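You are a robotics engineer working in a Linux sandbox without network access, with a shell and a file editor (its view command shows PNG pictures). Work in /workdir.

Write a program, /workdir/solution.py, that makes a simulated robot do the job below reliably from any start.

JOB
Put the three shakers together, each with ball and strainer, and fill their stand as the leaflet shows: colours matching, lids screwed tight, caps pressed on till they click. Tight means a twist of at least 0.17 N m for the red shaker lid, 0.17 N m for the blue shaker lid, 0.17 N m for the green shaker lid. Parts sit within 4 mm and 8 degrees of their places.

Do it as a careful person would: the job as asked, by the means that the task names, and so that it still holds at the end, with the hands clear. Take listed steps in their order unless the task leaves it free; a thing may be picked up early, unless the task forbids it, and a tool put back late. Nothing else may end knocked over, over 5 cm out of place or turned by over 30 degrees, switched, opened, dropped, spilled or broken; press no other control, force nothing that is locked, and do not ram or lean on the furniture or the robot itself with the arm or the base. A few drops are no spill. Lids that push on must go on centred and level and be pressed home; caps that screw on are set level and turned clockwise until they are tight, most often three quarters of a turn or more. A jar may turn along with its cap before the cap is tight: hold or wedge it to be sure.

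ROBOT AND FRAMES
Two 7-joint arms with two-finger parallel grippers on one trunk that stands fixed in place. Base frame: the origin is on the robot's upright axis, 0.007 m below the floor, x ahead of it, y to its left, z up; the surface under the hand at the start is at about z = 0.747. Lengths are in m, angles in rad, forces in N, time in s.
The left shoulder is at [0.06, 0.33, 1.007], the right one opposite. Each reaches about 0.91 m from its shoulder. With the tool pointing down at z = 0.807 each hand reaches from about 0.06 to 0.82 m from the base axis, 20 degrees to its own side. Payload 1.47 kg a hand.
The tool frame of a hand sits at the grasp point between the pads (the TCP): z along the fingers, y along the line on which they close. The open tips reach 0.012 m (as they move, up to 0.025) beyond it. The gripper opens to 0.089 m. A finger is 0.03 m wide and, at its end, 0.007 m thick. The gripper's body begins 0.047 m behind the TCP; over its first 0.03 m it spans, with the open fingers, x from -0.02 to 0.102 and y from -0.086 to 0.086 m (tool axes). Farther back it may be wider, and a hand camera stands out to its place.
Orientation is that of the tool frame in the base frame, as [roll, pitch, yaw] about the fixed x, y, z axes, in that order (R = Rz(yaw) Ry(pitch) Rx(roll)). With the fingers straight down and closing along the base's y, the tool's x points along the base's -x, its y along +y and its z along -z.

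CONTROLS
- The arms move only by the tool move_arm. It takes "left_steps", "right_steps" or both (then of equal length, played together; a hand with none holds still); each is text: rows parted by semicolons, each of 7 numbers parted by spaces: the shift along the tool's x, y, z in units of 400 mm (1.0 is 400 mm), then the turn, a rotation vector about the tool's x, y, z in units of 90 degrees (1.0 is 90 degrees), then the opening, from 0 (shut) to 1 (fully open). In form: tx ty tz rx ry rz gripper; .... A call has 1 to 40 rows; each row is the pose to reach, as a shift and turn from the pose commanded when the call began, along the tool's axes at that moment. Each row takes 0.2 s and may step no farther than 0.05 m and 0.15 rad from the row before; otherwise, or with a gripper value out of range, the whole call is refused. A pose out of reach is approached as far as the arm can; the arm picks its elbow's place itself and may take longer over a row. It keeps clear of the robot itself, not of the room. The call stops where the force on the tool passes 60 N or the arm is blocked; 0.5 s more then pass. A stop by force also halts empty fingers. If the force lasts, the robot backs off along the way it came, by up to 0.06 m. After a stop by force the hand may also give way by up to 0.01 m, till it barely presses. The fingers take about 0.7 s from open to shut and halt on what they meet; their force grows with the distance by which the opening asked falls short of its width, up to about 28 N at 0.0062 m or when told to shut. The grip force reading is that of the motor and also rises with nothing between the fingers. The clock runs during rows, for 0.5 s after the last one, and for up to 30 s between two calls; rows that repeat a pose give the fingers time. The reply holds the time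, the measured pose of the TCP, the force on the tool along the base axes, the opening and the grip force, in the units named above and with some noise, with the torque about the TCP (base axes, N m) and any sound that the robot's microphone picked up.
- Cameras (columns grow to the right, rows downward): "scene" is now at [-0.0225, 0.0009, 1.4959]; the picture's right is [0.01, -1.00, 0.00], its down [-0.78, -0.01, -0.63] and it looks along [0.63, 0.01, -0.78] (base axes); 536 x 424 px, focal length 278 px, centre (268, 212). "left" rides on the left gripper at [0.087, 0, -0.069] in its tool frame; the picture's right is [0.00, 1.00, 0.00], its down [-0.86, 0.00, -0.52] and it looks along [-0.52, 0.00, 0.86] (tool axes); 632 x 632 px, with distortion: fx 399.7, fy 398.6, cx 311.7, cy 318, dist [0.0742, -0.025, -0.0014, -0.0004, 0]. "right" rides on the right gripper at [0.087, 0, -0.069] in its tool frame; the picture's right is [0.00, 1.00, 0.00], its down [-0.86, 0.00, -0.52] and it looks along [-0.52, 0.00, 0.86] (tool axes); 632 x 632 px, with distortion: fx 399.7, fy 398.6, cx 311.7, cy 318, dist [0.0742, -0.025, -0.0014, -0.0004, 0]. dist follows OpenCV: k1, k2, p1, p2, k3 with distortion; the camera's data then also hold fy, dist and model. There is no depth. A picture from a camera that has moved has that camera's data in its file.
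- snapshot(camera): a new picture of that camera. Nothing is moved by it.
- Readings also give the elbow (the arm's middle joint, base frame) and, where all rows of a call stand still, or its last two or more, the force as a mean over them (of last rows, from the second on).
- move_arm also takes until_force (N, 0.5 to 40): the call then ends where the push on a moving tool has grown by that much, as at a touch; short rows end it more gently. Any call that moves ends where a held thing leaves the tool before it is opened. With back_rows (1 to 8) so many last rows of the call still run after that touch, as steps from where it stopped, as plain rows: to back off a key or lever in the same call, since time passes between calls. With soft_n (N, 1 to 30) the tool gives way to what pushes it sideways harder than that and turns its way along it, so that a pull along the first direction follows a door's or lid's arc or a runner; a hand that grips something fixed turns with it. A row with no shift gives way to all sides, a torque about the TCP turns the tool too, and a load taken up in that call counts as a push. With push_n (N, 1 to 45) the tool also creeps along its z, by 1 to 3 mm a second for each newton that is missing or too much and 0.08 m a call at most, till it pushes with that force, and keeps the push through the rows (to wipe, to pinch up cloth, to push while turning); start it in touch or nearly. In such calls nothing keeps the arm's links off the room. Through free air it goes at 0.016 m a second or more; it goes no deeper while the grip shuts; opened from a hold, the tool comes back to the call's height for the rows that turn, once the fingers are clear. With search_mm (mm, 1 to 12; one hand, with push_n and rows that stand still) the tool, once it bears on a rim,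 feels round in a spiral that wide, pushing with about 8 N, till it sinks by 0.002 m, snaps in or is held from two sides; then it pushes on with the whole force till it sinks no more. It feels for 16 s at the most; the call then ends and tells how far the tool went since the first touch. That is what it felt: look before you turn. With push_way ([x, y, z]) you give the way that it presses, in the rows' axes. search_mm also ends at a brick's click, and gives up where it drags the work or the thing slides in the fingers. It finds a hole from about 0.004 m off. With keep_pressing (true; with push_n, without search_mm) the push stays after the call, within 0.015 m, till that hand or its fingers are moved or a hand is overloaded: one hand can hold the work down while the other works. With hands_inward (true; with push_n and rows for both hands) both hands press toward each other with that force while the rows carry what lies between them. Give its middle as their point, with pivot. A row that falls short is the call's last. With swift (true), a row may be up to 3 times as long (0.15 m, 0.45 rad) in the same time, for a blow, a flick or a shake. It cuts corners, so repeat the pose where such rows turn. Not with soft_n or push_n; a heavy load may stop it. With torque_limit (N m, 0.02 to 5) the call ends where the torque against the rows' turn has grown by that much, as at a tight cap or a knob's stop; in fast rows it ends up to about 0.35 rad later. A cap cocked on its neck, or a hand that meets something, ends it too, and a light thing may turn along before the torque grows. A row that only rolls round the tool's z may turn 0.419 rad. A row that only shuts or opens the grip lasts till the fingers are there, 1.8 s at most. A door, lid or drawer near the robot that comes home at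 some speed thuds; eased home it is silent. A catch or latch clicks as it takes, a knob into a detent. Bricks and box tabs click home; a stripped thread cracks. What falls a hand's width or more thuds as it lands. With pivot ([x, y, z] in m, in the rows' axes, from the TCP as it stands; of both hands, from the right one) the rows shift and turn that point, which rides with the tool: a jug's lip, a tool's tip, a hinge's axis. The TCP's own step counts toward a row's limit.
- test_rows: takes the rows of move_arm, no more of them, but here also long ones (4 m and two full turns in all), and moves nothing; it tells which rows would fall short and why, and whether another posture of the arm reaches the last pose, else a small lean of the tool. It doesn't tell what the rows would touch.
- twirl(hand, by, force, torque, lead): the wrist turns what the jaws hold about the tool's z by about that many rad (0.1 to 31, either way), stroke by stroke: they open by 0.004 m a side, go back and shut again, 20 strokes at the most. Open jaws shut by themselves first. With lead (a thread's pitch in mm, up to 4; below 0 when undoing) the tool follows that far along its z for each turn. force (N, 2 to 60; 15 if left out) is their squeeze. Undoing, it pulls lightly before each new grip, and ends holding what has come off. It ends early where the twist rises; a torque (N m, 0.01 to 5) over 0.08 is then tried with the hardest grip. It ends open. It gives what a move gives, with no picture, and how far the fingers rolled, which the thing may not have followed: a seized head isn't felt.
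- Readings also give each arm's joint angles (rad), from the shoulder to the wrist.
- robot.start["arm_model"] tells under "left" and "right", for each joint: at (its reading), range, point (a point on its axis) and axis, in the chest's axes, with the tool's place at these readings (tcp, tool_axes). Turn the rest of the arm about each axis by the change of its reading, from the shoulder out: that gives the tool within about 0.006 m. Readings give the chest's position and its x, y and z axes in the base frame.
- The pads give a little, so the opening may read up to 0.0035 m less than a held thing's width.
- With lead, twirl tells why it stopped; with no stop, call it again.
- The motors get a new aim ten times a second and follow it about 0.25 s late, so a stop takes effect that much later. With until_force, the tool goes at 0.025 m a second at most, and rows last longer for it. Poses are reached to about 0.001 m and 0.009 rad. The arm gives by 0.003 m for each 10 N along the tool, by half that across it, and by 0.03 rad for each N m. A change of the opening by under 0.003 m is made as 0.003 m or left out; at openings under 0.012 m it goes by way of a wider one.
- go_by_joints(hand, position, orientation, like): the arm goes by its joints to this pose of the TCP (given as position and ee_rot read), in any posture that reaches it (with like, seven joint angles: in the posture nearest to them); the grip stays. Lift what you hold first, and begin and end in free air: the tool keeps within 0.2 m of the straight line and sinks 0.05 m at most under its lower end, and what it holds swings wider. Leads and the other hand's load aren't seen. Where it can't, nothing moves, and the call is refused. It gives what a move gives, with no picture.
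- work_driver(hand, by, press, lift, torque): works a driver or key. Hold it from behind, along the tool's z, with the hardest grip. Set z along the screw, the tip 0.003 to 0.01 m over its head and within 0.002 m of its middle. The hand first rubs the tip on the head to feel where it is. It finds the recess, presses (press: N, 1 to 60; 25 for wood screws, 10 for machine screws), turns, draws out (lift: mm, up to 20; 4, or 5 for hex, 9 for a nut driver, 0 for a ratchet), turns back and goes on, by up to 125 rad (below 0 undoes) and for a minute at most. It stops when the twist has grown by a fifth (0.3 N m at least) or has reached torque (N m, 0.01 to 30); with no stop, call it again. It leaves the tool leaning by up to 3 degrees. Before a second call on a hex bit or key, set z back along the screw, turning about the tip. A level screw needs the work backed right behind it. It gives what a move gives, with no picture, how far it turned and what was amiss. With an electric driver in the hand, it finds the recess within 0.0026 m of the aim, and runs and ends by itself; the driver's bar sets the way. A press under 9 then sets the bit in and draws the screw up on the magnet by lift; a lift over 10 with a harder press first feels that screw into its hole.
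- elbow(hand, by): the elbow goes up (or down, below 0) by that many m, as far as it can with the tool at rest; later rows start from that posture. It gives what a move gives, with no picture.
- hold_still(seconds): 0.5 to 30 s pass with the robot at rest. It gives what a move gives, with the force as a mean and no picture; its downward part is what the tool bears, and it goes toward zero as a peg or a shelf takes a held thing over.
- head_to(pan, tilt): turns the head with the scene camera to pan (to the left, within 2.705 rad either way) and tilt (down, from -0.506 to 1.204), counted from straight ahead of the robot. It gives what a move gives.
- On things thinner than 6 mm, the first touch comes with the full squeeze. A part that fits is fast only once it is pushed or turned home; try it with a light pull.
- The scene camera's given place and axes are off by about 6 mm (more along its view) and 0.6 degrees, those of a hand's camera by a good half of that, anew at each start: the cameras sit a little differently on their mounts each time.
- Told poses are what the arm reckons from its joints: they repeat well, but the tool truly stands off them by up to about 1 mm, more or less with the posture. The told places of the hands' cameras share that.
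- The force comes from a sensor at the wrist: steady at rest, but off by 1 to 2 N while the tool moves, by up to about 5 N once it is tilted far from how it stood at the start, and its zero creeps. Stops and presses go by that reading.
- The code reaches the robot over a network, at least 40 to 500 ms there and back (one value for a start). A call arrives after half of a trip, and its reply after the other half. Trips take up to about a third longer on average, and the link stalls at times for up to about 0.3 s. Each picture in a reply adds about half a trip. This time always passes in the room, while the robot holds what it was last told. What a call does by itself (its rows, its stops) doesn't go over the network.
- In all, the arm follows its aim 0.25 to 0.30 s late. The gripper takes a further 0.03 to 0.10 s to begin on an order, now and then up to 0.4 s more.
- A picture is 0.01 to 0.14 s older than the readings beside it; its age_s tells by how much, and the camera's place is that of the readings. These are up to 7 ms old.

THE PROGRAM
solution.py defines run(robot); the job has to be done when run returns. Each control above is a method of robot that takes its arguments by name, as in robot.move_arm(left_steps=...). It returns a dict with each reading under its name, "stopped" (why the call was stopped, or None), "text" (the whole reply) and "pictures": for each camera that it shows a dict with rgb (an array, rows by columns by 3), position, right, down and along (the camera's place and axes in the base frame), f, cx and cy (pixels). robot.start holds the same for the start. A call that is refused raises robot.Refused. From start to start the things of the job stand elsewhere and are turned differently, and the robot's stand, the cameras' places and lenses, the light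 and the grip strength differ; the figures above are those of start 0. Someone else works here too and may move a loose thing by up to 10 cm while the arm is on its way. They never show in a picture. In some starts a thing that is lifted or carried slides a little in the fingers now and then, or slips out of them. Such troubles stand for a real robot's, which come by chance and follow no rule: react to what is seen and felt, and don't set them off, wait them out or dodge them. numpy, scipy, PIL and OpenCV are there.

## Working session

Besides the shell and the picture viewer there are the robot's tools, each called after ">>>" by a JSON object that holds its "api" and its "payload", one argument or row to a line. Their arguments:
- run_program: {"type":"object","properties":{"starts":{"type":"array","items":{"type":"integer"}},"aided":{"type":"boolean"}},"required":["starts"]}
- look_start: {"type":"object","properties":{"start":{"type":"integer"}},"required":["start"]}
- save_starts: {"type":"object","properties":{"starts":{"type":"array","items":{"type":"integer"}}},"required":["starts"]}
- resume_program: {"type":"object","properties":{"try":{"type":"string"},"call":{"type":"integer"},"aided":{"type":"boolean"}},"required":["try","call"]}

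Start 0 reads:
time_s: 0.0
left_position: [0.4396, 0.1446, 1.0025]
left_ee_rot: [-3.142, 0.0, 3.141]
left_contact_force: [0.0, 0.0, 0.0]
left_torque: [0.0, 0.0, 0.0]
left_width: 0.0887
left_finger_force: 0.0
left_joint angles: [0.826, -0.19, -0.346, 2.129, -0.068, 1.192, -2.63]
left_elbow: [0.0681, 0.3472, 1.3038]
right_position: [0.3605, -0.1528, 1.0976]
right_ee_rot: [3.141, 0.0, 3.142]
right_contact_force: [0.0, 0.0, 0.0]
right_torque: [0.0, 0.0, 0.0]
right_width: 0.0887
right_finger_force: 0.1
right_joint angles: [1.068, -0.478, -0.401, 2.079, -0.182, 1.51, -2.423]
right_elbow: [0.034, -0.4209, 1.289]
chest position: [0.0001, 0.0, 1.007]
chest axes: [[1.0, 0.0, 0.0], [0.0, 1.0, 0.0], [0.0, 0.0, 1.0]]
head pan, tilt: [0.012, 0.894]
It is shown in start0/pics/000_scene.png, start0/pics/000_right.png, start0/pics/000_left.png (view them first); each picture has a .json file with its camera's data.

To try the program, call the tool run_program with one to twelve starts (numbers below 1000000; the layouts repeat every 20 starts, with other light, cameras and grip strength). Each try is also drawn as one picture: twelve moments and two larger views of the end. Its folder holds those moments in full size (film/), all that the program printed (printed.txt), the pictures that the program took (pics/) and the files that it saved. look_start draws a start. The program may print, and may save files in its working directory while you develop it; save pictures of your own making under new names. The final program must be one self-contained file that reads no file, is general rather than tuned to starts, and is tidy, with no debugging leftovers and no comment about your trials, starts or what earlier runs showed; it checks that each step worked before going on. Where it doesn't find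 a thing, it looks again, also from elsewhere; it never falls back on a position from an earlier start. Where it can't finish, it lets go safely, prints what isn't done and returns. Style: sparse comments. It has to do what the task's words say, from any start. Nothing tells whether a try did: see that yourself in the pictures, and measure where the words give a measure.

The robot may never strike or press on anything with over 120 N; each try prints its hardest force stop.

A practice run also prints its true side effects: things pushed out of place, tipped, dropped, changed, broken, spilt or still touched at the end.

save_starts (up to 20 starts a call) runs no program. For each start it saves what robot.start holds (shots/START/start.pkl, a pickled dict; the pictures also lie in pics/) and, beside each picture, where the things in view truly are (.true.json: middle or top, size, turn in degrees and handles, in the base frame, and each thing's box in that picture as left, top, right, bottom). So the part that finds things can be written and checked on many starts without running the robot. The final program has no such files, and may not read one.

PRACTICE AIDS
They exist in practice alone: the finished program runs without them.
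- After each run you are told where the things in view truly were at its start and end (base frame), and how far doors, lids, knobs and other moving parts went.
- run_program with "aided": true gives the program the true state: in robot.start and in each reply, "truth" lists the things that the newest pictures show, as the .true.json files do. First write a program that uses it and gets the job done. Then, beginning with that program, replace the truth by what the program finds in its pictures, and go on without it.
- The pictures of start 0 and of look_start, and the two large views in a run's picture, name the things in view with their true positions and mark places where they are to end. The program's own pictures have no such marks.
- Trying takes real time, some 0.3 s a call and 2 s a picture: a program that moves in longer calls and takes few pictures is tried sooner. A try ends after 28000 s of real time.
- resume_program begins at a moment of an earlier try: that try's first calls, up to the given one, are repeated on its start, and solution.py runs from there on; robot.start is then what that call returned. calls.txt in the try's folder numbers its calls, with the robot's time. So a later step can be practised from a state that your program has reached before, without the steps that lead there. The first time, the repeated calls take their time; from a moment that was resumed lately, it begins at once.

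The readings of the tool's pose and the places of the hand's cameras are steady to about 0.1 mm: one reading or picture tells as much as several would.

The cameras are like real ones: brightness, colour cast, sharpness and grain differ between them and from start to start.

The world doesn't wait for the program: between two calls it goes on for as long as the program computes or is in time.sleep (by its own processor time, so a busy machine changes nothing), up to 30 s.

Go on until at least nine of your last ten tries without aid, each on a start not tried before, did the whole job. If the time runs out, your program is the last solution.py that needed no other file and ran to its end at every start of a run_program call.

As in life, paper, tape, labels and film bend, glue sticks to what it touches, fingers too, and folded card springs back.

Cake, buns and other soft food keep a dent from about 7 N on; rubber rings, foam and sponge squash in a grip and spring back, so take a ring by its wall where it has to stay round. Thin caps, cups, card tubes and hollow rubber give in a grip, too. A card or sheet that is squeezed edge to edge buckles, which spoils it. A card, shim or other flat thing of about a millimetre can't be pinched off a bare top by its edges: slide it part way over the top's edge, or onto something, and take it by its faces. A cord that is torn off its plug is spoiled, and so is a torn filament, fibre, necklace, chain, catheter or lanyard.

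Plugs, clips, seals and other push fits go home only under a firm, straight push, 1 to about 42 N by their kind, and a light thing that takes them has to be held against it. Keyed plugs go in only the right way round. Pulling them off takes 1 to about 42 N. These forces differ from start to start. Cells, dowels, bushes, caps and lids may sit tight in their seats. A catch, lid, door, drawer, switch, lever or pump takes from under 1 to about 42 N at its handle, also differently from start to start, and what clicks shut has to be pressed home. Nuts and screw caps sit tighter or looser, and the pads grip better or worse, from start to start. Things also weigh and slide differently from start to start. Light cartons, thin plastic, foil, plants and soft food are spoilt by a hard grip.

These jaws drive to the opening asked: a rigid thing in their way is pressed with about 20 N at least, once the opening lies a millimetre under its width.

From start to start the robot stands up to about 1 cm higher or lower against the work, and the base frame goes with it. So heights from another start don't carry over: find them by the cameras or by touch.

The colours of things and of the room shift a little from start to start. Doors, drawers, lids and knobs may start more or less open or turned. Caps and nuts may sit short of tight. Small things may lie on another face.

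```bash
cd /workdir; ls -laR . | head -50; cat start0/pics/*.json; nproc; python3 -V
```

```text
.:
total 16
drwxr-xr-x  4 agent agent 4096 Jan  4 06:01 .
drwxr-xr-x 22 root  root  4096 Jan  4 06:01 ..
drwxr-xr-x  2 agent agent 4096 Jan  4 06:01 pics
drwxr-xr-x  3 agent agent 4096 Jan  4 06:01 start0

./pics:
total 8
drwxr-xr-x 2 agent agent 4096 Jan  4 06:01 .
drwxr-xr-x 4 agent agent 4096 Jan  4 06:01 ..

./start0:
total 12
drwxr-xr-x 3 agent agent 4096 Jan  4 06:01 .
drwxr-xr-x 4 agent agent 4096 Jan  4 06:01 ..
drwxr-xr-x 2 agent agent 4096 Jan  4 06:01 pics

./start0/pics:
total 1204
drwxr-xr-x 2 agent agent   4096 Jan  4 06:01 .
drwxr-xr-x 3 agent agent   4096 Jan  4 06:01 ..
-rw-r--r-- 1 agent agent    273 Jan  1  1970 000_left.json
-rw-r--r-- 1 agent agent 452314 Jan  1  1970 000_left.png
-rw-r--r-- 1 agent agent    270 Jan  1  1970 000_right.json
-rw-r--r-- 1 agent agent 446787 Jan  1  1970 000_right.png
-rw-r--r-- 1 agent agent    198 Jan  1  1970 000_scene.json
-rw-r--r-- 1 agent agent 306913 Jan  1  1970 000_scene.png
{"position": [0.3527, 0.1439, 1.073], "right": [-0.0001, 1.0, -0.002], "down": [0.8555, 0.0011, 0.5178], "along": [0.5178, -0.0016, -0.8555], "f": 399.7, "cx": 311.7, "cy": 318.0, "fy": 398.6, "dist": [0.0742, -0.025, -0.0014, -0.0004, 0], "model": "radial", "age_s": 0.04}{"position": [0.2731, -0.1526, 1.1668], "right": [0.0, 1.0, -0.0023], "down": [0.8554, 0.0011, 0.518], "along": [0.518, -0.002, -0.8554], "f": 399.7, "cx": 311.7, "cy": 318.0, "fy": 398.6, "dist": [0.0742, -0.025, -0.0014, -0.0004, 0], "model": "radial", "age_s": 0.023}{"position": [-0.0225, 0.0009, 1.4959], "right": [0.012, -0.9999, 0.0], "down": [-0.7795, -0.0094, -0.6263], "along": [0.6263, 0.0075, -0.7796], "f": 278.5, "cx": 268.0, "cy": 212.0, "age_s": 0.017}2
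Python 3.13.15
```

View /workdir/start0/pics/000_scene.png

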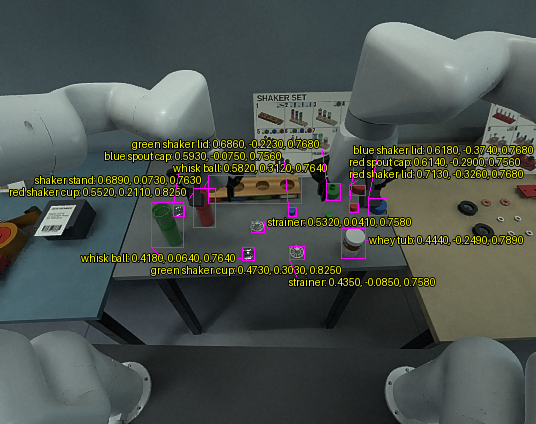

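View /workdir/start0/pics/000_right.png

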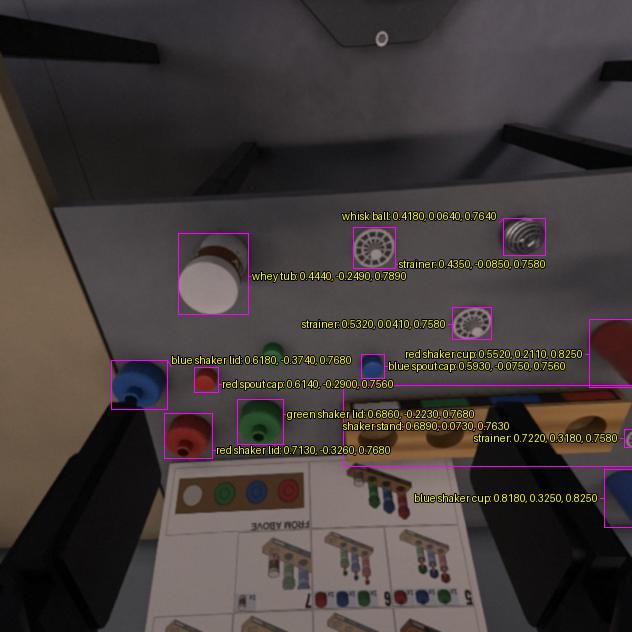

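View /workdir/start0/pics/000_left.png

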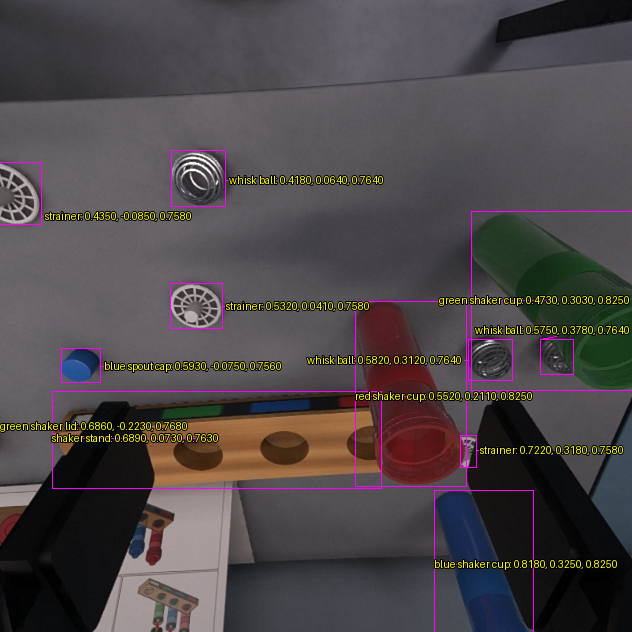

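>>> {"api": "save_starts", "payload": {
  "starts": [0,1,2,3,4,5,6,7,8,9,10,11,12,13,14,15,16,17,18,19]
}}

```text
shots/0: start.pkl, pics/000_scene.true.json, pics/000_right.true.json, pics/000_left.true.json
shots/1: start.pkl, pics/000_scene.true.json, pics/000_right.true.json, pics/000_left.true.json
shots/2: start.pkl, pics/000_scene.true.json, pics/000_right.true.json, pics/000_left.true.json
shots/3: start.pkl, pics/000_scene.true.json, pics/000_right.true.json, pics/000_left.true.json
shots/4: start.pkl, pics/000_scene.true.json, pics/000_right.true.json, pics/000_left.true.json
shots/5: start.pkl, pics/000_scene.true.json, pics/000_right.true.json, pics/000_left.true.json
shots/6: start.pkl, pics/000_scene.true.json, pics/000_right.true.json, pics/000_left.true.json
shots/7: start.pkl, pics/000_scene.true.json, pics/000_right.true.json, pics/000_left.true.json
shots/8: start.pkl, pics/000_scene.true.json, pics/000_right.true.json, pics/000_left.true.json
shots/9: start.pkl, pics/000_scene.true.json, pics/000_right.true.json, pics/000_left.true.json
shots/10: start.pkl, pics/000_scene.true.json, pics/000_right.true.json, pics/000_left.true.json
shots/11: start.pkl, pics/000_scene.true.json, pics/000_right.true.json, pics/000_left.true.json
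shots/12: start.pkl, pics/000_scene.true.json, pics/000_right.true.json, pics/000_left.true.json
shots/13: start.pkl, pics/000_scene.true.json, pics/000_right.true.json, pics/000_left.true.json
shots/14: start.pkl, pics/000_scene.true.json, pics/000_right.true.json, pics/000_left.true.json
shots/15: start.pkl, pics/000_scene.true.json, pics/000_right.true.json, pics/000_left.true.json
shots/16: start.pkl, pics/000_scene.true.json, pics/000_right.true.json, pics/000_left.true.json
shots/17: start.pkl, pics/000_scene.true.json, pics/000_right.true.json, pics/000_left.true.json
shots/18: start.pkl, pics/000_scene.true.json, pics/000_right.true.json, pics/000_left.true.json
shots/19: start.pkl, pics/000_scene.true.json, pics/000_right.true.json, pics/000_left.true.json
```

>>> {"api": "look_start", "payload": {
  "start": 1
}}

```text
time_s: 0.0
left_position: [0.3799, 0.2646, 1.0836]
left_ee_rot: [-3.142, 0.0, -3.14]
left_contact_force: [0.0, 0.0, 0.0]
left_torque: [0.0, 0.0, 0.0]
left_width: 0.0888
left_finger_force: 0.0
left_joint angles: [0.801, -0.581, -0.433, 2.176, -0.232, 1.504, -2.691]
left_elbow: [-0.0081, 0.4319, 1.2783]
right_position: [0.4562, -0.0815, 1.0333]
right_ee_rot: [3.141, 0.002, -3.141]
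right_contact_force: [0.0, 0.0, 0.0]
right_torque: [0.0, 0.0, 0.0]
right_width: 0.0888
right_finger_force: 0.0
right_joint angles: [0.456, -0.04, 0.103, 1.895, 0.003, 1.285, -2.585]
right_elbow: [0.0939, -0.307, 1.302]
chest position: [0.0001, -0.0001, 1.007]
chest axes: [[1.0, 0.0004, 0.0], [-0.0004, 1.0, 0.0], [0.0, 0.0, 1.0]]
head pan, tilt: [0.208, 0.843]
pictures: runs/002_start1/pics/000_scene.png, runs/002_start1/pics/000_right.png, runs/002_start1/pics/000_left.png
```

```bash
cd /workdir; ls shots/0 shots/0/pics; python3 -c "
import json
for c in ['scene','right','left']:
    d=json.load(open(f'shots/0/pics/000_{c}.true.json'))
    print(c); 
    if isinstance(d,dict):
        for k,v in d.items():
            if isinstance(v,list):
                for x in v: print(k,x)
            else: print(k,v)
    else:
        for x in d: print(x)
import pickle
s=pickle.load(open('shots/0/start.pkl','rb'))
for k,v in s.items():
    if k!='pictures': print(k,v)
print({k:list(v.keys()) for k,v in s['pictures'].items()})
"
```

```text
shots/0:
pics
start.pkl

shots/0/pics:
000_left.json
000_left.png
000_left.true.json
000_right.json
000_right.png
000_right.true.json
000_scene.json
000_scene.png
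000_scene.true.json
scene
time_s 0.0
things {'name': 'shaker stand', 'centre': [0.689, 0.073, 0.763], 'size': [0.356, 0.09, 0.032], 'yaw': -86.0, 'tilt': 0, 'foot_top_z': [0.747, 0.779], 'box': [208, 175, 301, 203]}
things {'name': 'red shaker cup', 'centre': [0.552, 0.211, 0.825], 'size': [0.052, 0.052, 0.155], 'yaw': -177.0, 'tilt': 0, 'foot_top_z': [0.747, 0.902], 'box': [193, 188, 215, 227]}
things {'name': 'whisk ball', 'centre': [0.418, 0.064, 0.764], 'size': [0.036, 0.034, 0.034], 'yaw': -177.0, 'tilt': 0, 'foot_top_z': [0.747, 0.781], 'box': [242, 247, 254, 260]}
things {'name': 'strainer', 'centre': [0.722, 0.318, 0.758], 'size': [0.045, 0.045, 0.021], 'yaw': -22.0, 'tilt': 0, 'foot_top_z': [0.747, 0.768]}
things {'name': 'blue shaker cup', 'centre': [0.818, 0.325, 0.825], 'size': [0.052, 0.052, 0.155], 'yaw': -105.0, 'tilt': 0, 'foot_top_z': [0.747, 0.902]}
things {'name': 'whisk ball', 'centre': [0.575, 0.378, 0.764], 'size': [0.036, 0.034, 0.034], 'yaw': -67.0, 'tilt': 0, 'foot_top_z': [0.747, 0.781]}
things {'name': 'strainer', 'centre': [0.532, 0.041, 0.758], 'size': [0.045, 0.045, 0.021], 'yaw': 55.0, 'tilt': 0, 'foot_top_z': [0.747, 0.768], 'box': [251, 221, 264, 232]}
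things {'name': 'green shaker cup', 'centre': [0.473, 0.303, 0.825], 'size': [0.052, 0.052, 0.155], 'yaw': 118.0, 'tilt': 0, 'foot_top_z': [0.747, 0.902], 'box': [151, 202, 183, 247]}
things {'name': 'whisk ball', 'centre': [0.582, 0.312, 0.764], 'size': [0.036, 0.034, 0.034], 'yaw': -44.0, 'tilt': 0, 'foot_top_z': [0.747, 0.781], 'box': [173, 205, 184, 216]}
things {'name': 'strainer', 'centre': [0.435, -0.085, 0.758], 'size': [0.045, 0.045, 0.021], 'yaw': 115.0, 'tilt': 0, 'foot_top_z': [0.747, 0.768], 'box': [289, 246, 304, 259]}
things {'name': 'whey tub', 'centre': [0.444, -0.249, 0.789], 'size': [0.054, 0.054, 0.084], 'yaw': 81.0, 'tilt': 0, 'foot_top_z': [0.747, 0.831], 'box': [341, 228, 365, 258]}
things {'name': 'red shaker lid', 'centre': [0.713, -0.326, 0.768], 'size': [0.06, 0.06, 0.042], 'yaw': -92.0, 'tilt': 0, 'foot_top_z': [0.747, 0.789], 'box': [349, 185, 365, 195]}
things {'name': 'red spout cap', 'centre': [0.614, -0.29, 0.756], 'size': [0.027, 0.027, 0.018], 'yaw': 102.0, 'tilt': 0, 'foot_top_z': [0.747, 0.765], 'box': [349, 203, 358, 212]}
things {'name': 'blue shaker lid', 'centre': [0.618, -0.374, 0.768], 'size': [0.06, 0.06, 0.042], 'yaw': -117.0, 'tilt': 0, 'foot_top_z': [0.747, 0.789], 'box': [368, 198, 387, 215]}
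things {'name': 'blue spout cap', 'centre': [0.593, -0.075, 0.756], 'size': [0.027, 0.027, 0.018], 'yaw': 61.0, 'tilt': 0, 'foot_top_z': [0.747, 0.765], 'box': [288, 207, 296, 216]}
things {'name': 'green shaker lid', 'centre': [0.686, -0.223, 0.768], 'size': [0.06, 0.06, 0.042], 'yaw': -121.0, 'tilt': 0, 'foot_top_z': [0.747, 0.789], 'box': [326, 183, 340, 200]}
right
time_s 0.0
things {'name': 'shaker stand', 'centre': [0.689, 0.073, 0.763], 'size': [0.356, 0.09, 0.032], 'yaw': -86.0, 'tilt': 0, 'foot_top_z': [0.747, 0.779], 'box': [343, 385, 632, 466]}
things {'name': 'red shaker cup', 'centre': [0.552, 0.211, 0.825], 'size': [0.052, 0.052, 0.155], 'yaw': -177.0, 'tilt': 0, 'foot_top_z': [0.747, 0.902], 'box': [589, 319, 633, 387]}
things {'name': 'whisk ball', 'centre': [0.418, 0.064, 0.764], 'size': [0.036, 0.034, 0.034], 'yaw': -177.0, 'tilt': 0, 'foot_top_z': [0.747, 0.781], 'box': [503, 218, 545, 255]}
things {'name': 'strainer', 'centre': [0.722, 0.318, 0.758], 'size': [0.045, 0.045, 0.021], 'yaw': -22.0, 'tilt': 0, 'foot_top_z': [0.747, 0.768], 'box': [624, 429, 634, 447]}
things {'name': 'blue shaker cup', 'centre': [0.818, 0.325, 0.825], 'size': [0.052, 0.052, 0.155], 'yaw': -105.0, 'tilt': 0, 'foot_top_z': [0.747, 0.902], 'box': [604, 469, 635, 527]}
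things {'name': 'whisk ball', 'centre': [0.575, 0.378, 0.764], 'size': [0.036, 0.034, 0.034], 'yaw': -67.0, 'tilt': 0, 'foot_top_z': [0.747, 0.781]}
things {'name': 'strainer', 'centre': [0.532, 0.041, 0.758], 'size': [0.045, 0.045, 0.021], 'yaw': 55.0, 'tilt': 0, 'foot_top_z': [0.747, 0.768], 'box': [452, 307, 491, 339]}
things {'name': 'green shaker cup', 'centre': [0.473, 0.303, 0.825], 'size': [0.052, 0.052, 0.155], 'yaw': 118.0, 'tilt': 0, 'foot_top_z': [0.747, 0.902]}
things {'name': 'whisk ball', 'centre': [0.582, 0.312, 0.764], 'size': [0.036, 0.034, 0.034], 'yaw': -44.0, 'tilt': 0, 'foot_top_z': [0.747, 0.781]}
things {'name': 'strainer', 'centre': [0.435, -0.085, 0.758], 'size': [0.045, 0.045, 0.021], 'yaw': 115.0, 'tilt': 0, 'foot_top_z': [0.747, 0.768], 'box': [353, 227, 395, 268]}
things {'name': 'whey tub', 'centre': [0.444, -0.249, 0.789], 'size': [0.054, 0.054, 0.084], 'yaw': 81.0, 'tilt': 0, 'foot_top_z': [0.747, 0.831], 'box': [178, 233, 248, 314]}
things {'name': 'red shaker lid', 'centre': [0.713, -0.326, 0.768], 'size': [0.06, 0.06, 0.042], 'yaw': -92.0, 'tilt': 0, 'foot_top_z': [0.747, 0.789], 'box': [164, 413, 212, 458]}
things {'name': 'red spout cap', 'centre': [0.614, -0.29, 0.756], 'size': [0.027, 0.027, 0.018], 'yaw': 102.0, 'tilt': 0, 'foot_top_z': [0.747, 0.765], 'box': [194, 367, 218, 392]}
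things {'name': 'blue shaker lid', 'centre': [0.618, -0.374, 0.768], 'size': [0.06, 0.06, 0.042], 'yaw': -117.0, 'tilt': 0, 'foot_top_z': [0.747, 0.789], 'box': [111, 360, 167, 409]}
things {'name': 'blue spout cap', 'centre': [0.593, -0.075, 0.756], 'size': [0.027, 0.027, 0.018], 'yaw': 61.0, 'tilt': 0, 'foot_top_z': [0.747, 0.765], 'box': [361, 354, 384, 378]}
things {'name': 'green shaker lid', 'centre': [0.686, -0.223, 0.768], 'size': [0.06, 0.06, 0.042], 'yaw': -121.0, 'tilt': 0, 'foot_top_z': [0.747, 0.789], 'box': [237, 399, 283, 444]}
left
time_s 0.0
things {'name': 'shaker stand', 'centre': [0.689, 0.073, 0.763], 'size': [0.356, 0.09, 0.032], 'yaw': -86.0, 'tilt': 0, 'foot_top_z': [0.747, 0.779], 'box': [52, 391, 381, 488]}
things {'name': 'red shaker cup', 'centre': [0.552, 0.211, 0.825], 'size': [0.052, 0.052, 0.155], 'yaw': -177.0, 'tilt': 0, 'foot_top_z': [0.747, 0.902], 'box': [355, 301, 466, 486]}
things {'name': 'whisk ball', 'centre': [0.418, 0.064, 0.764], 'size': [0.036, 0.034, 0.034], 'yaw': -177.0, 'tilt': 0, 'foot_top_z': [0.747, 0.781], 'box': [171, 150, 225, 206]}
things {'name': 'strainer', 'centre': [0.722, 0.318, 0.758], 'size': [0.045, 0.045, 0.021], 'yaw': -22.0, 'tilt': 0, 'foot_top_z': [0.747, 0.768], 'box': [460, 435, 476, 467]}
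things {'name': 'blue shaker cup', 'centre': [0.818, 0.325, 0.825], 'size': [0.052, 0.052, 0.155], 'yaw': -105.0, 'tilt': 0, 'foot_top_z': [0.747, 0.902], 'box': [434, 490, 533, 640]}
things {'name': 'whisk ball', 'centre': [0.575, 0.378, 0.764], 'size': [0.036, 0.034, 0.034], 'yaw': -67.0, 'tilt': 0, 'foot_top_z': [0.747, 0.781], 'box': [540, 339, 573, 374]}
things {'name': 'strainer', 'centre': [0.532, 0.041, 0.758], 'size': [0.045, 0.045, 0.021], 'yaw': 55.0, 'tilt': 0, 'foot_top_z': [0.747, 0.768], 'box': [170, 283, 222, 328]}
things {'name': 'green shaker cup', 'centre': [0.473, 0.303, 0.825], 'size': [0.052, 0.052, 0.155], 'yaw': 118.0, 'tilt': 0, 'foot_top_z': [0.747, 0.902], 'box': [471, 211, 634, 390]}
things {'name': 'whisk ball', 'centre': [0.582, 0.312, 0.764], 'size': [0.036, 0.034, 0.034], 'yaw': -44.0, 'tilt': 0, 'foot_top_z': [0.747, 0.781], 'box': [468, 339, 512, 380]}
things {'name': 'strainer', 'centre': [0.435, -0.085, 0.758], 'size': [0.045, 0.045, 0.021], 'yaw': 115.0, 'tilt': 0, 'foot_top_z': [0.747, 0.768], 'box': [-12, 162, 41, 224]}
things {'name': 'whey tub', 'centre': [0.444, -0.249, 0.789], 'size': [0.054, 0.054, 0.084], 'yaw': 81.0, 'tilt': 0, 'foot_top_z': [0.747, 0.831]}
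things {'name': 'red shaker lid', 'centre': [0.713, -0.326, 0.768], 'size': [0.06, 0.06, 0.042], 'yaw': -92.0, 'tilt': 0, 'foot_top_z': [0.747, 0.789]}
things {'name': 'red spout cap', 'centre': [0.614, -0.29, 0.756], 'size': [0.027, 0.027, 0.018], 'yaw': 102.0, 'tilt': 0, 'foot_top_z': [0.747, 0.765]}
things {'name': 'blue shaker lid', 'centre': [0.618, -0.374, 0.768], 'size': [0.06, 0.06, 0.042], 'yaw': -117.0, 'tilt': 0, 'foot_top_z': [0.747, 0.789]}
things {'name': 'blue spout cap', 'centre': [0.593, -0.075, 0.756], 'size': [0.027, 0.027, 0.018], 'yaw': 61.0, 'tilt': 0, 'foot_top_z': [0.747, 0.765], 'box': [61, 348, 100, 382]}
things {'name': 'green shaker lid', 'centre': [0.686, -0.223, 0.768], 'size': [0.06, 0.06, 0.042], 'yaw': -121.0, 'tilt': 0, 'foot_top_z': [0.747, 0.789], 'box': [-11, 424, -3, 450]}
stopped None
text time_s: 0.0
left_position: [0.4396, 0.1446, 1.0025]
left_ee_rot: [-3.142, 0.0, 3.141]
left_contact_force: [0.0, 0.0, 0.0]
left_torque: [0.0, 0.0, 0.0]
left_width: 0.0887
left_finger_force: 0.0
left_joint angles: [0.826, -0.19, -0.346, 2.129, -0.068, 1.192, -2.63]
left_elbow: [0.0681, 0.3472, 1.3038]
right_position: [0.3605, -0.1528, 1.0976]
right_ee_rot: [3.141, 0.0, 3.142]
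right_contact_force: [0.0, 0.0, 0.0]
right_torque: [0.0, 0.0, 0.0]
right_width: 0.0887
right_finger_force: 0.1
right_joint angles: [1.068, -0.478, -0.401, 2.079, -0.182, 1.51, -2.423]
right_elbow: [0.034, -0.4209, 1.289]
chest position: [0.0001, 0.0, 1.007]
chest axes: [[1.0, 0.0, 0.0], [0.0, 1.0, 0.0], [0.0, 0.0, 1.0]]
head pan, tilt: [0.012, 0.894]
time_s 0.0
left_position [0.4396, 0.1446, 1.0025]
left_ee_rot [-3.142, 0.0, 3.141]
left_contact_force [0.0, 0.0, 0.0]
left_torque [0.0, 0.0, 0.0]
left_width 0.0887
left_finger_force 0.0
left_joint angles [0.826, -0.19, -0.346, 2.129, -0.068, 1.192, -2.63]
left_elbow [0.0681, 0.3472, 1.3038]
right_position [0.3605, -0.1528, 1.0976]
right_ee_rot [3.141, 0.0, 3.142]
right_contact_force [0.0, 0.0, 0.0]
right_torque [0.0, 0.0, 0.0]
right_width 0.0887
right_finger_force 0.1
right_joint angles [1.068, -0.478, -0.401, 2.079, -0.182, 1.51, -2.423]
right_elbow [0.034, -0.4209, 1.289]
chest position [0.0001, 0.0, 1.007]
chest axes [[1.0, 0.0, 0.0], [0.0, 1.0, 0.0], [0.0, 0.0, 1.0]]
head pan, tilt [0.012, 0.894]
arm_model {'left': {'at': [0.82572, -0.19024, -0.34523, 2.1293, -0.06877, 1.19276, -2.62969], 'range': [[-3.05433, 3.05433], [-2.02458, 2.05949], [-3.05433, 3.05433], [-0.05236, 3.15905], [-3.05433, 3.05433], [-1.65806, 3.10669], [-3.05433, 3.05433]], 'point': [[0.06, 0.33, 0.0], [0.06, 0.33, 0.0], [0.0225, 0.3707, 0.2877], [0.0684, 0.3471, 0.2971], [0.3734, 0.1819, 0.2423], [0.3734, 0.1819, 0.2423], [0.4396, 0.1447, 0.1453]], 'axis': [[0.0, 0.0, -1.0], [0.7351, 0.678, 0.0], [0.1282, -0.139, -0.982], [0.4664, 0.8822, -0.064], [-0.8101, 0.4551, 0.3695], [0.4897, 0.8719, 0.0], [0.0004, -0.0002, 1.0]], 'slides': [False, False, False, False, False, False, False], 'tcp': [0.4395, 0.1447, -0.0045], 'tool_axes': [[-1.0, -0.0002, 0.0005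], [-0.0002, 1.0, 0.0002], [-0.0004, 0.0002, -1.0]]}, 'right': {'at': [1.06849, -0.47909, -0.40143, 2.07886, -0.18151, 1.51023, -2.42217], 'range': [[-3.05433, 3.05433], [-2.02458, 2.05949], [-3.05433, 3.05433], [-0.05236, 3.15905], [-3.05433, 3.05433], [-1.65806, 3.10669], [-3.05433, 3.05433]], 'point': [[0.06, -0.33, 0.0], [0.06, -0.33, 0.0], [-0.005, -0.4484, 0.26], [0.0336, -0.4207, 0.2823], [0.3035, -0.2028, 0.3375], [0.3035, -0.2028, 0.3375], [0.3606, -0.1528, 0.2404]], 'axis': [[0.0, 0.0, 1.0], [-0.8765, 0.4814, 0.0], [-0.2219, -0.404, 0.8874], [-0.6399, 0.7471, 0.1801], [0.7507, 0.6578, -0.061], [-0.659, 0.7521, -0.0001], [-0.0003, -0.0005, -1.0]], 'slides': [False, False, False, False, False, False, False], 'tcp': [0.3605, -0.1529, 0.0906], 'tool_axes': [[-1.0, -0.0001, 0.0003], [-0.0001, 1.0, -0.0005], [-0.0003, -0.0005, -1.0]]}}
{'scene': ['position', 'right', 'down', 'along', 'f', 'cx', 'cy', 'age_s', 'rgb'], 'right': ['position', 'right', 'down', 'along', 'f', 'cx', 'cy', 'fy', 'dist', 'model', 'age_s', 'rgb'], 'left': ['position', 'right', 'down', 'along', 'f', 'cx', 'cy', 'fy', 'dist', 'model', 'age_s', 'rgb']}
```

View /workdir/runs/002_start1/pics/000_scene.png

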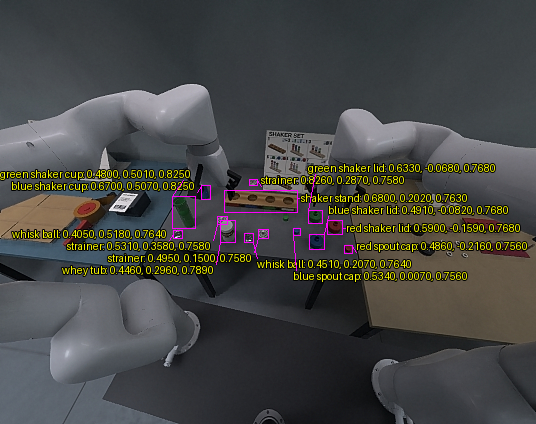

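View /workdir/runs/002_start1/pics/000_right.png

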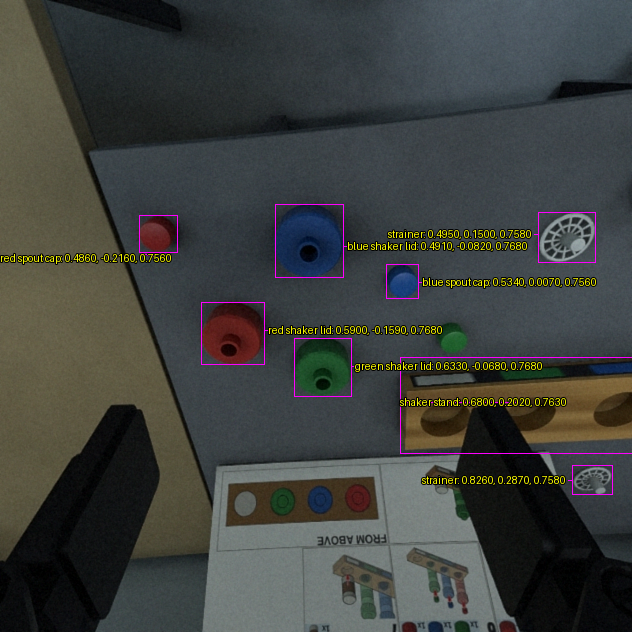

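```bash
cd /workdir; mkdir -p dev; cat > dev/layouts.py <<'E'
import json, pickle, numpy as np
from PIL import Image, ImageDraw
S=420
W=Image.new('RGB',(5*S,4*int(S*0.7)),'white')
for s in range(20):
    d=json.load(open(f'shots/{s}/pics/000_scene.true.json'))
    st=pickle.load(open(f'shots/{s}/start.pkl','rb'))
    im=Image.new('RGB',(S,int(S*0.7)),'white'); dr=ImageDraw.Draw(im)
    sc=S/1.3
    P=lambda x,y:(S/2-y*sc,(1.05-x)*sc)
    dr.rectangle([0,0,S-1,int(S*.7)-1],outline='black')
    for g in np.arange(-0.6,0.61,0.2): dr.line([P(0.1,g),P(1.05,g)],fill=(230,230,230) if abs(g)>0.01 else (160,160,160))
    for g in np.arange(0.2,1.05,0.2): dr.line([P(g,-0.65),P(g,0.65)],fill=(230,230,230))
    print(s,len(d['things']),st['head pan, tilt'],st['left_position'],st['right_position'],[ (t['centre'],t['yaw'],t['size']) for t in d['things'] if 'stand' in t['name']], set(t['tilt'] for t in d['things']))
    for t in d['things']:
        x,y,z=t['centre']; n=t['name']
        col=n.split()[0] if n.split()[0] in('red','green','blue') else {'whisk':'black','strainer':'gray','whey':'brown','shaker':'orange'}[n.split()[0]]
        if 'stand' in n:
            a=np.radians(t['yaw']); u=np.array([np.cos(a),np.sin(a)]); v=np.array([-u[1],u[0]])
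            dr.polygon([P(*(np.array([x,y])+i*u*t['size'][0]/2+j*v*t['size'][1]/2)) for i,j in[(1,1),(1,-1),(-1,-1),(-1,1)]],outline=col)
        else:
            r=t['size'][0]/2*sc; c=P(x,y)
            dr.ellipse([c[0]-r,c[1]-r,c[0]+r,c[1]+r],outline=col,fill=col if ('cup' in n or 'ball' in n or 'whey' in n) else None)
    dr.text((3,3),str(s),fill='black')
    W.paste(im,((s%5)*S,(s//5)*int(S*.7)))
W.save('dev/layouts.png')
E
python3 dev/layouts.py; python3 - <<'E'
import json,collections
D=collections.defaultdict(list)
for s in range(20):
    for t in json.load(open(f'/workdir/shots/{s}/pics/000_scene.true.json'))['things']:
        D[t['name']].append(t)
import numpy as np
for k,v in D.items():
    c=np.array([t['centre'] for t in v]); print(k,len(v),c.min(0),c.max(0),set(tuple(t['size']) for t in v))
E
```

```text
0 16 [0.012, 0.894] [0.4396, 0.1446, 1.0025] [0.3605, -0.1528, 1.0976] [([0.689, 0.073, 0.763], -86.0, [0.356, 0.09, 0.032])] {0}
1 16 [0.208, 0.843] [0.3799, 0.2646, 1.0836] [0.4562, -0.0815, 1.0333] [([0.68, 0.202, 0.763], -85.0, [0.356, 0.09, 0.032])] {0}
2 16 [0.093, 0.881] [0.3634, 0.1452, 1.0856] [0.529, -0.2636, 1.0038] [([0.703, 0.083, 0.764], -90.0, [0.356, 0.09, 0.032])] {0}
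3 16 [-0.037, 0.887] [0.4436, 0.1311, 1.0609] [0.4258, -0.1819, 1.058] [([0.686, -0.045, 0.75], -87.0, [0.356, 0.09, 0.032])] {0}
4 16 [0.056, 0.693] [0.4622, 0.2676, 1.0031] [0.4527, -0.0951, 1.0147] [([0.743, 0.136, 0.762], -96.0, [0.356, 0.09, 0.032])] {0}
5 16 [-0.075, 0.901] [0.4812, 0.1044, 1.0008] [0.4356, -0.3088, 1.0437] [([0.695, -0.055, 0.76], -91.0, [0.356, 0.09, 0.032])] {0}
6 16 [-0.005, 0.925] [0.5001, 0.2235, 0.9976] [0.441, -0.14, 1.0575] [([0.708, 0.04, 0.747], -88.0, [0.356, 0.09, 0.032])] {0}
7 16 [0.106, 0.873] [0.427, 0.1775, 1.0115] [0.4402, -0.1418, 0.9948] [([0.734, 0.118, 0.758], -87.0, [0.356, 0.09, 0.032])] {0}
8 16 [-0.204, 0.904] [0.4619, 0.0313, 0.9761] [0.4773, -0.4227, 1.0281] [([0.627, -0.135, 0.766], -96.0, [0.356, 0.09, 0.032])] {0}
9 16 [-0.028, 0.845] [0.436, 0.1555, 1.0193] [0.4025, -0.2277, 1.0489] [([0.673, -0.048, 0.761], -74.0, [0.356, 0.09, 0.032])] {0}
10 16 [0.054, 0.916] [0.404, 0.225, 1.0574] [0.4341, -0.1608, 1.0644] [([0.724, 0.069, 0.751], -86.0, [0.356, 0.09, 0.032])] {0}
11 16 [0.168, 0.888] [0.3858, 0.2554, 1.0593] [0.4542, -0.0896, 0.9816] [([0.683, 0.132, 0.749], -82.0, [0.356, 0.09, 0.032])] {0}
12 16 [-0.017, 0.829] [0.4712, 0.2514, 1.002] [0.3644, -0.1435, 1.0843] [([0.782, 0.051, 0.759], -97.0, [0.356, 0.09, 0.032])] {0}
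13 16 [0.276, 0.895] [0.4478, 0.3617, 0.9917] [0.4583, -0.0651, 1.0211] [([0.684, 0.158, 0.761], -89.0, [0.356, 0.09, 0.032])] {0}
14 16 [0.056, 0.803] [0.4451, 0.1279, 1.016] [0.457, -0.1931, 1.0422] [([0.69, 0.036, 0.75], -85.0, [0.356, 0.09, 0.032])] {0}
15 16 [0.155, 0.869] [0.4256, 0.1808, 1.0233] [0.3729, -0.12, 1.0853] [([0.742, 0.277, 0.765], 6.0, [0.356, 0.09, 0.032])] {0}
16 16 [0.016, 0.822] [0.4335, 0.1614, 1.0705] [0.4238, -0.1875, 1.0675] [([0.693, 0.035, 0.763], -87.0, [0.356, 0.09, 0.032])] {0}
17 16 [-0.051, 0.841] [0.4679, 0.2572, 1.0161] [0.422, -0.1901, 1.0776] [([0.727, 0.075, 0.752], -87.0, [0.356, 0.09, 0.032])] {0}
18 16 [-0.106, 0.874] [0.4396, 0.1449, 1.0495] [0.3836, -0.2588, 1.0748] [([0.803, 0.063, 0.755], 171.0, [0.356, 0.09, 0.032])] {0}
19 16 [-0.14, 0.955] [0.3898, 0.0391, 1.0657] [0.3934, -0.327, 1.0915] [([0.651, 0.031, 0.75], 176.0, [0.356, 0.09, 0.032])] {0}
shaker stand 20 [ 0.627 -0.135  0.747] [0.803 0.277 0.766] {(0.356, 0.09, 0.032)}
red shaker cup 20 [ 0.412 -0.022  0.808] [0.925 0.467 0.827] {(0.052, 0.052, 0.155)}
whisk ball 58 [ 0.367 -0.066  0.748] [0.856 0.555 0.767] {(0.036, 0.034, 0.034)}
strainer 59 [ 0.385 -0.271  0.741] [0.826 0.474 0.76 ] {(0.045, 0.045, 0.021)}
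blue shaker cup 20 [0.438 0.106 0.808] [0.93  0.507 0.827] {(0.052, 0.052, 0.155)}
green shaker cup 20 [ 0.444 -0.153  0.808] [0.898 0.546 0.827] {(0.052, 0.052, 0.155)}
whey tub 20 [ 0.33  -0.369  0.773] [0.621 0.296 0.792] {(0.054, 0.054, 0.084)}
red shaker lid 20 [ 0.457 -0.537  0.752] [ 0.73  -0.1    0.771] {(0.06, 0.06, 0.042)}
red spout cap 20 [ 0.396 -0.478  0.74 ] [0.614 0.21  0.759] {(0.027, 0.027, 0.018)}
blue shaker lid 20 [ 0.338 -0.466  0.752] [0.691 0.119 0.771] {(0.06, 0.06, 0.042)}
blue spout cap 20 [ 0.32  -0.439  0.74 ] [0.725 0.063 0.759] {(0.027, 0.027, 0.018)}
green shaker lid 20 [ 0.468 -0.448  0.752] [ 0.73  -0.065  0.771] {(0.06, 0.06, 0.042)}
green spout cap 3 [ 0.464 -0.378  0.754] [ 0.6   -0.009  0.757] {(0.027, 0.027, 0.018)}
```

View /workdir/dev/layouts.png

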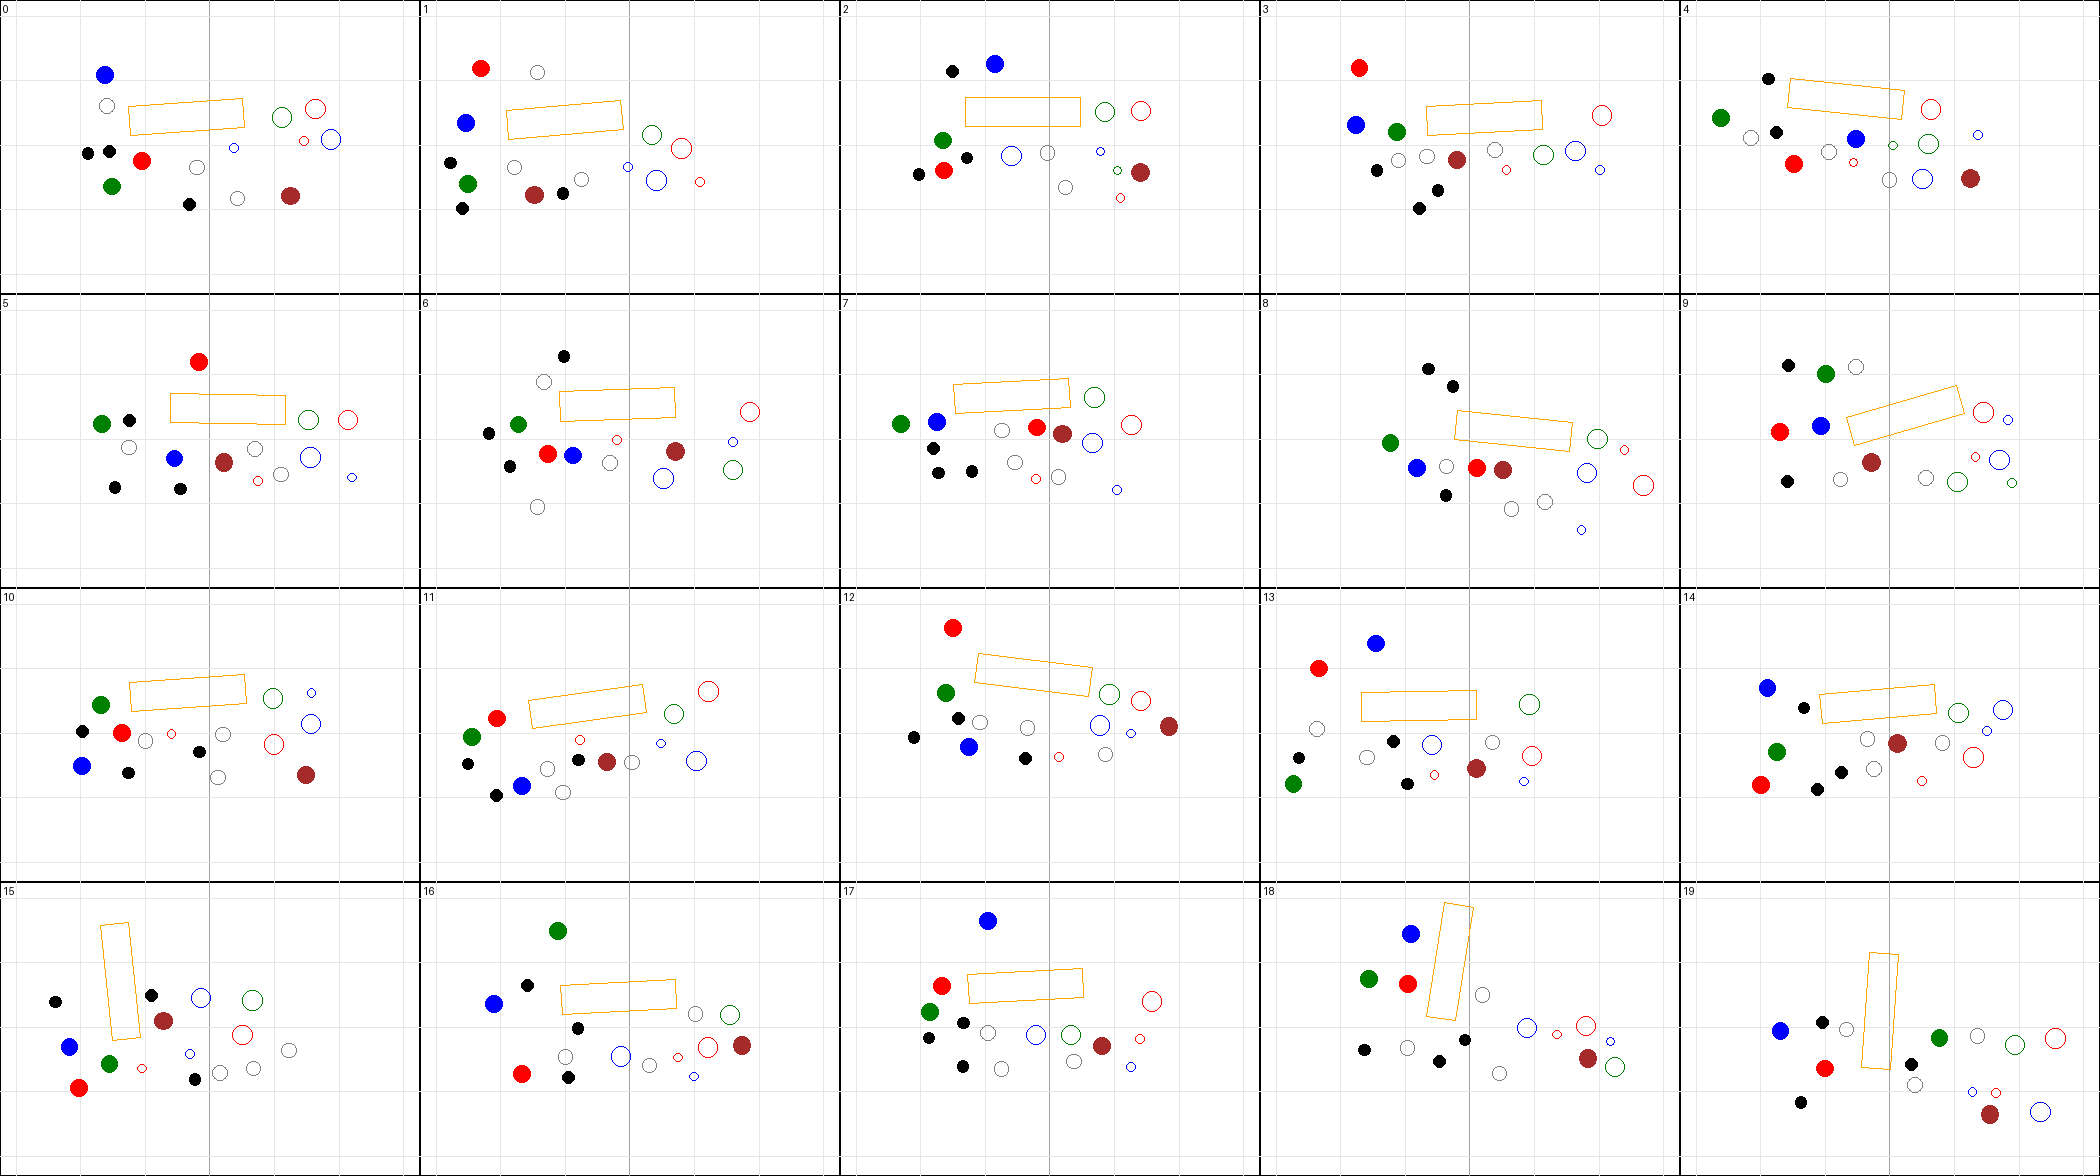

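```bash
cd /workdir; python3 - <<'E'
import pickle
from PIL import Image
W=Image.new('RGB',(4*500,5*300))
for s in range(20):
    st=pickle.load(open(f'shots/{s}/start.pkl','rb'))
    im=Image.fromarray(st['pictures']['scene']['rgb']).crop((130,80,430,260)).resize((500,300),Image.LANCZOS)
    W.paste(im,((s%4)*500,(s//4)*300))
W.save('dev/scenes.png')
E
cat > solution.py <<'E'
import numpy as np
from scipy.spatial.transform import Rotation as Rot
def pose(r,h): return np.array(r[h+'_position']), Rot.from_euler('xyz',r[h+'_ee_rot']).as_matrix()
def look(pitch,yaw=0):
    return Rot.from_euler('z',yaw).as_matrix()@Rot.from_euler('y',-pitch).as_matrix()@np.diag([-1.,1,-1])
def go(robot,r,h,p,R,g=1):
    p0,R0=pose(r,h)
    d=R0.T@(np.array(p)-p0); w=Rot.from_matrix(R0.T@R).as_rotvec()
    n=int(max(np.linalg.norm(d)/0.04,np.linalg.norm(w)/0.12))+1
    rows=[' '.join('%.5f'%v for v in [*(d*i/n/0.4),*(w*i/n/(np.pi/2)),g]) for i in list(range(1,n+1))+[n]]
    r=robot.move_arm(**{h+'_steps':';'.join(rows)})
    print(r['text']); print(list(r.get('pictures',{})))
    return r
def run(robot):
    r=robot.start
    r=go(robot,r,'right',[0.62,-0.13,1.05],look(0.5))
    r=go(robot,r,'right',[0.70,-0.13,0.92],look(0.7))
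    s=robot.snapshot(camera='right'); print(s['text'])
    r=go(robot,r,'right',[0.76,-0.13,0.88],look(0.8))
    s=robot.snapshot(camera='right')
    r=go(robot,r,'right',[0.76,-0.13,0.98],look(0.8))
    s=robot.snapshot(camera='right')
    print(robot.test_rows(left_steps='-1.2 0 0.3 0 0 0 1')['text'])
    print([m for m in dir(robot) if not m.startswith('__')])
E
```

```text
(no output)
```

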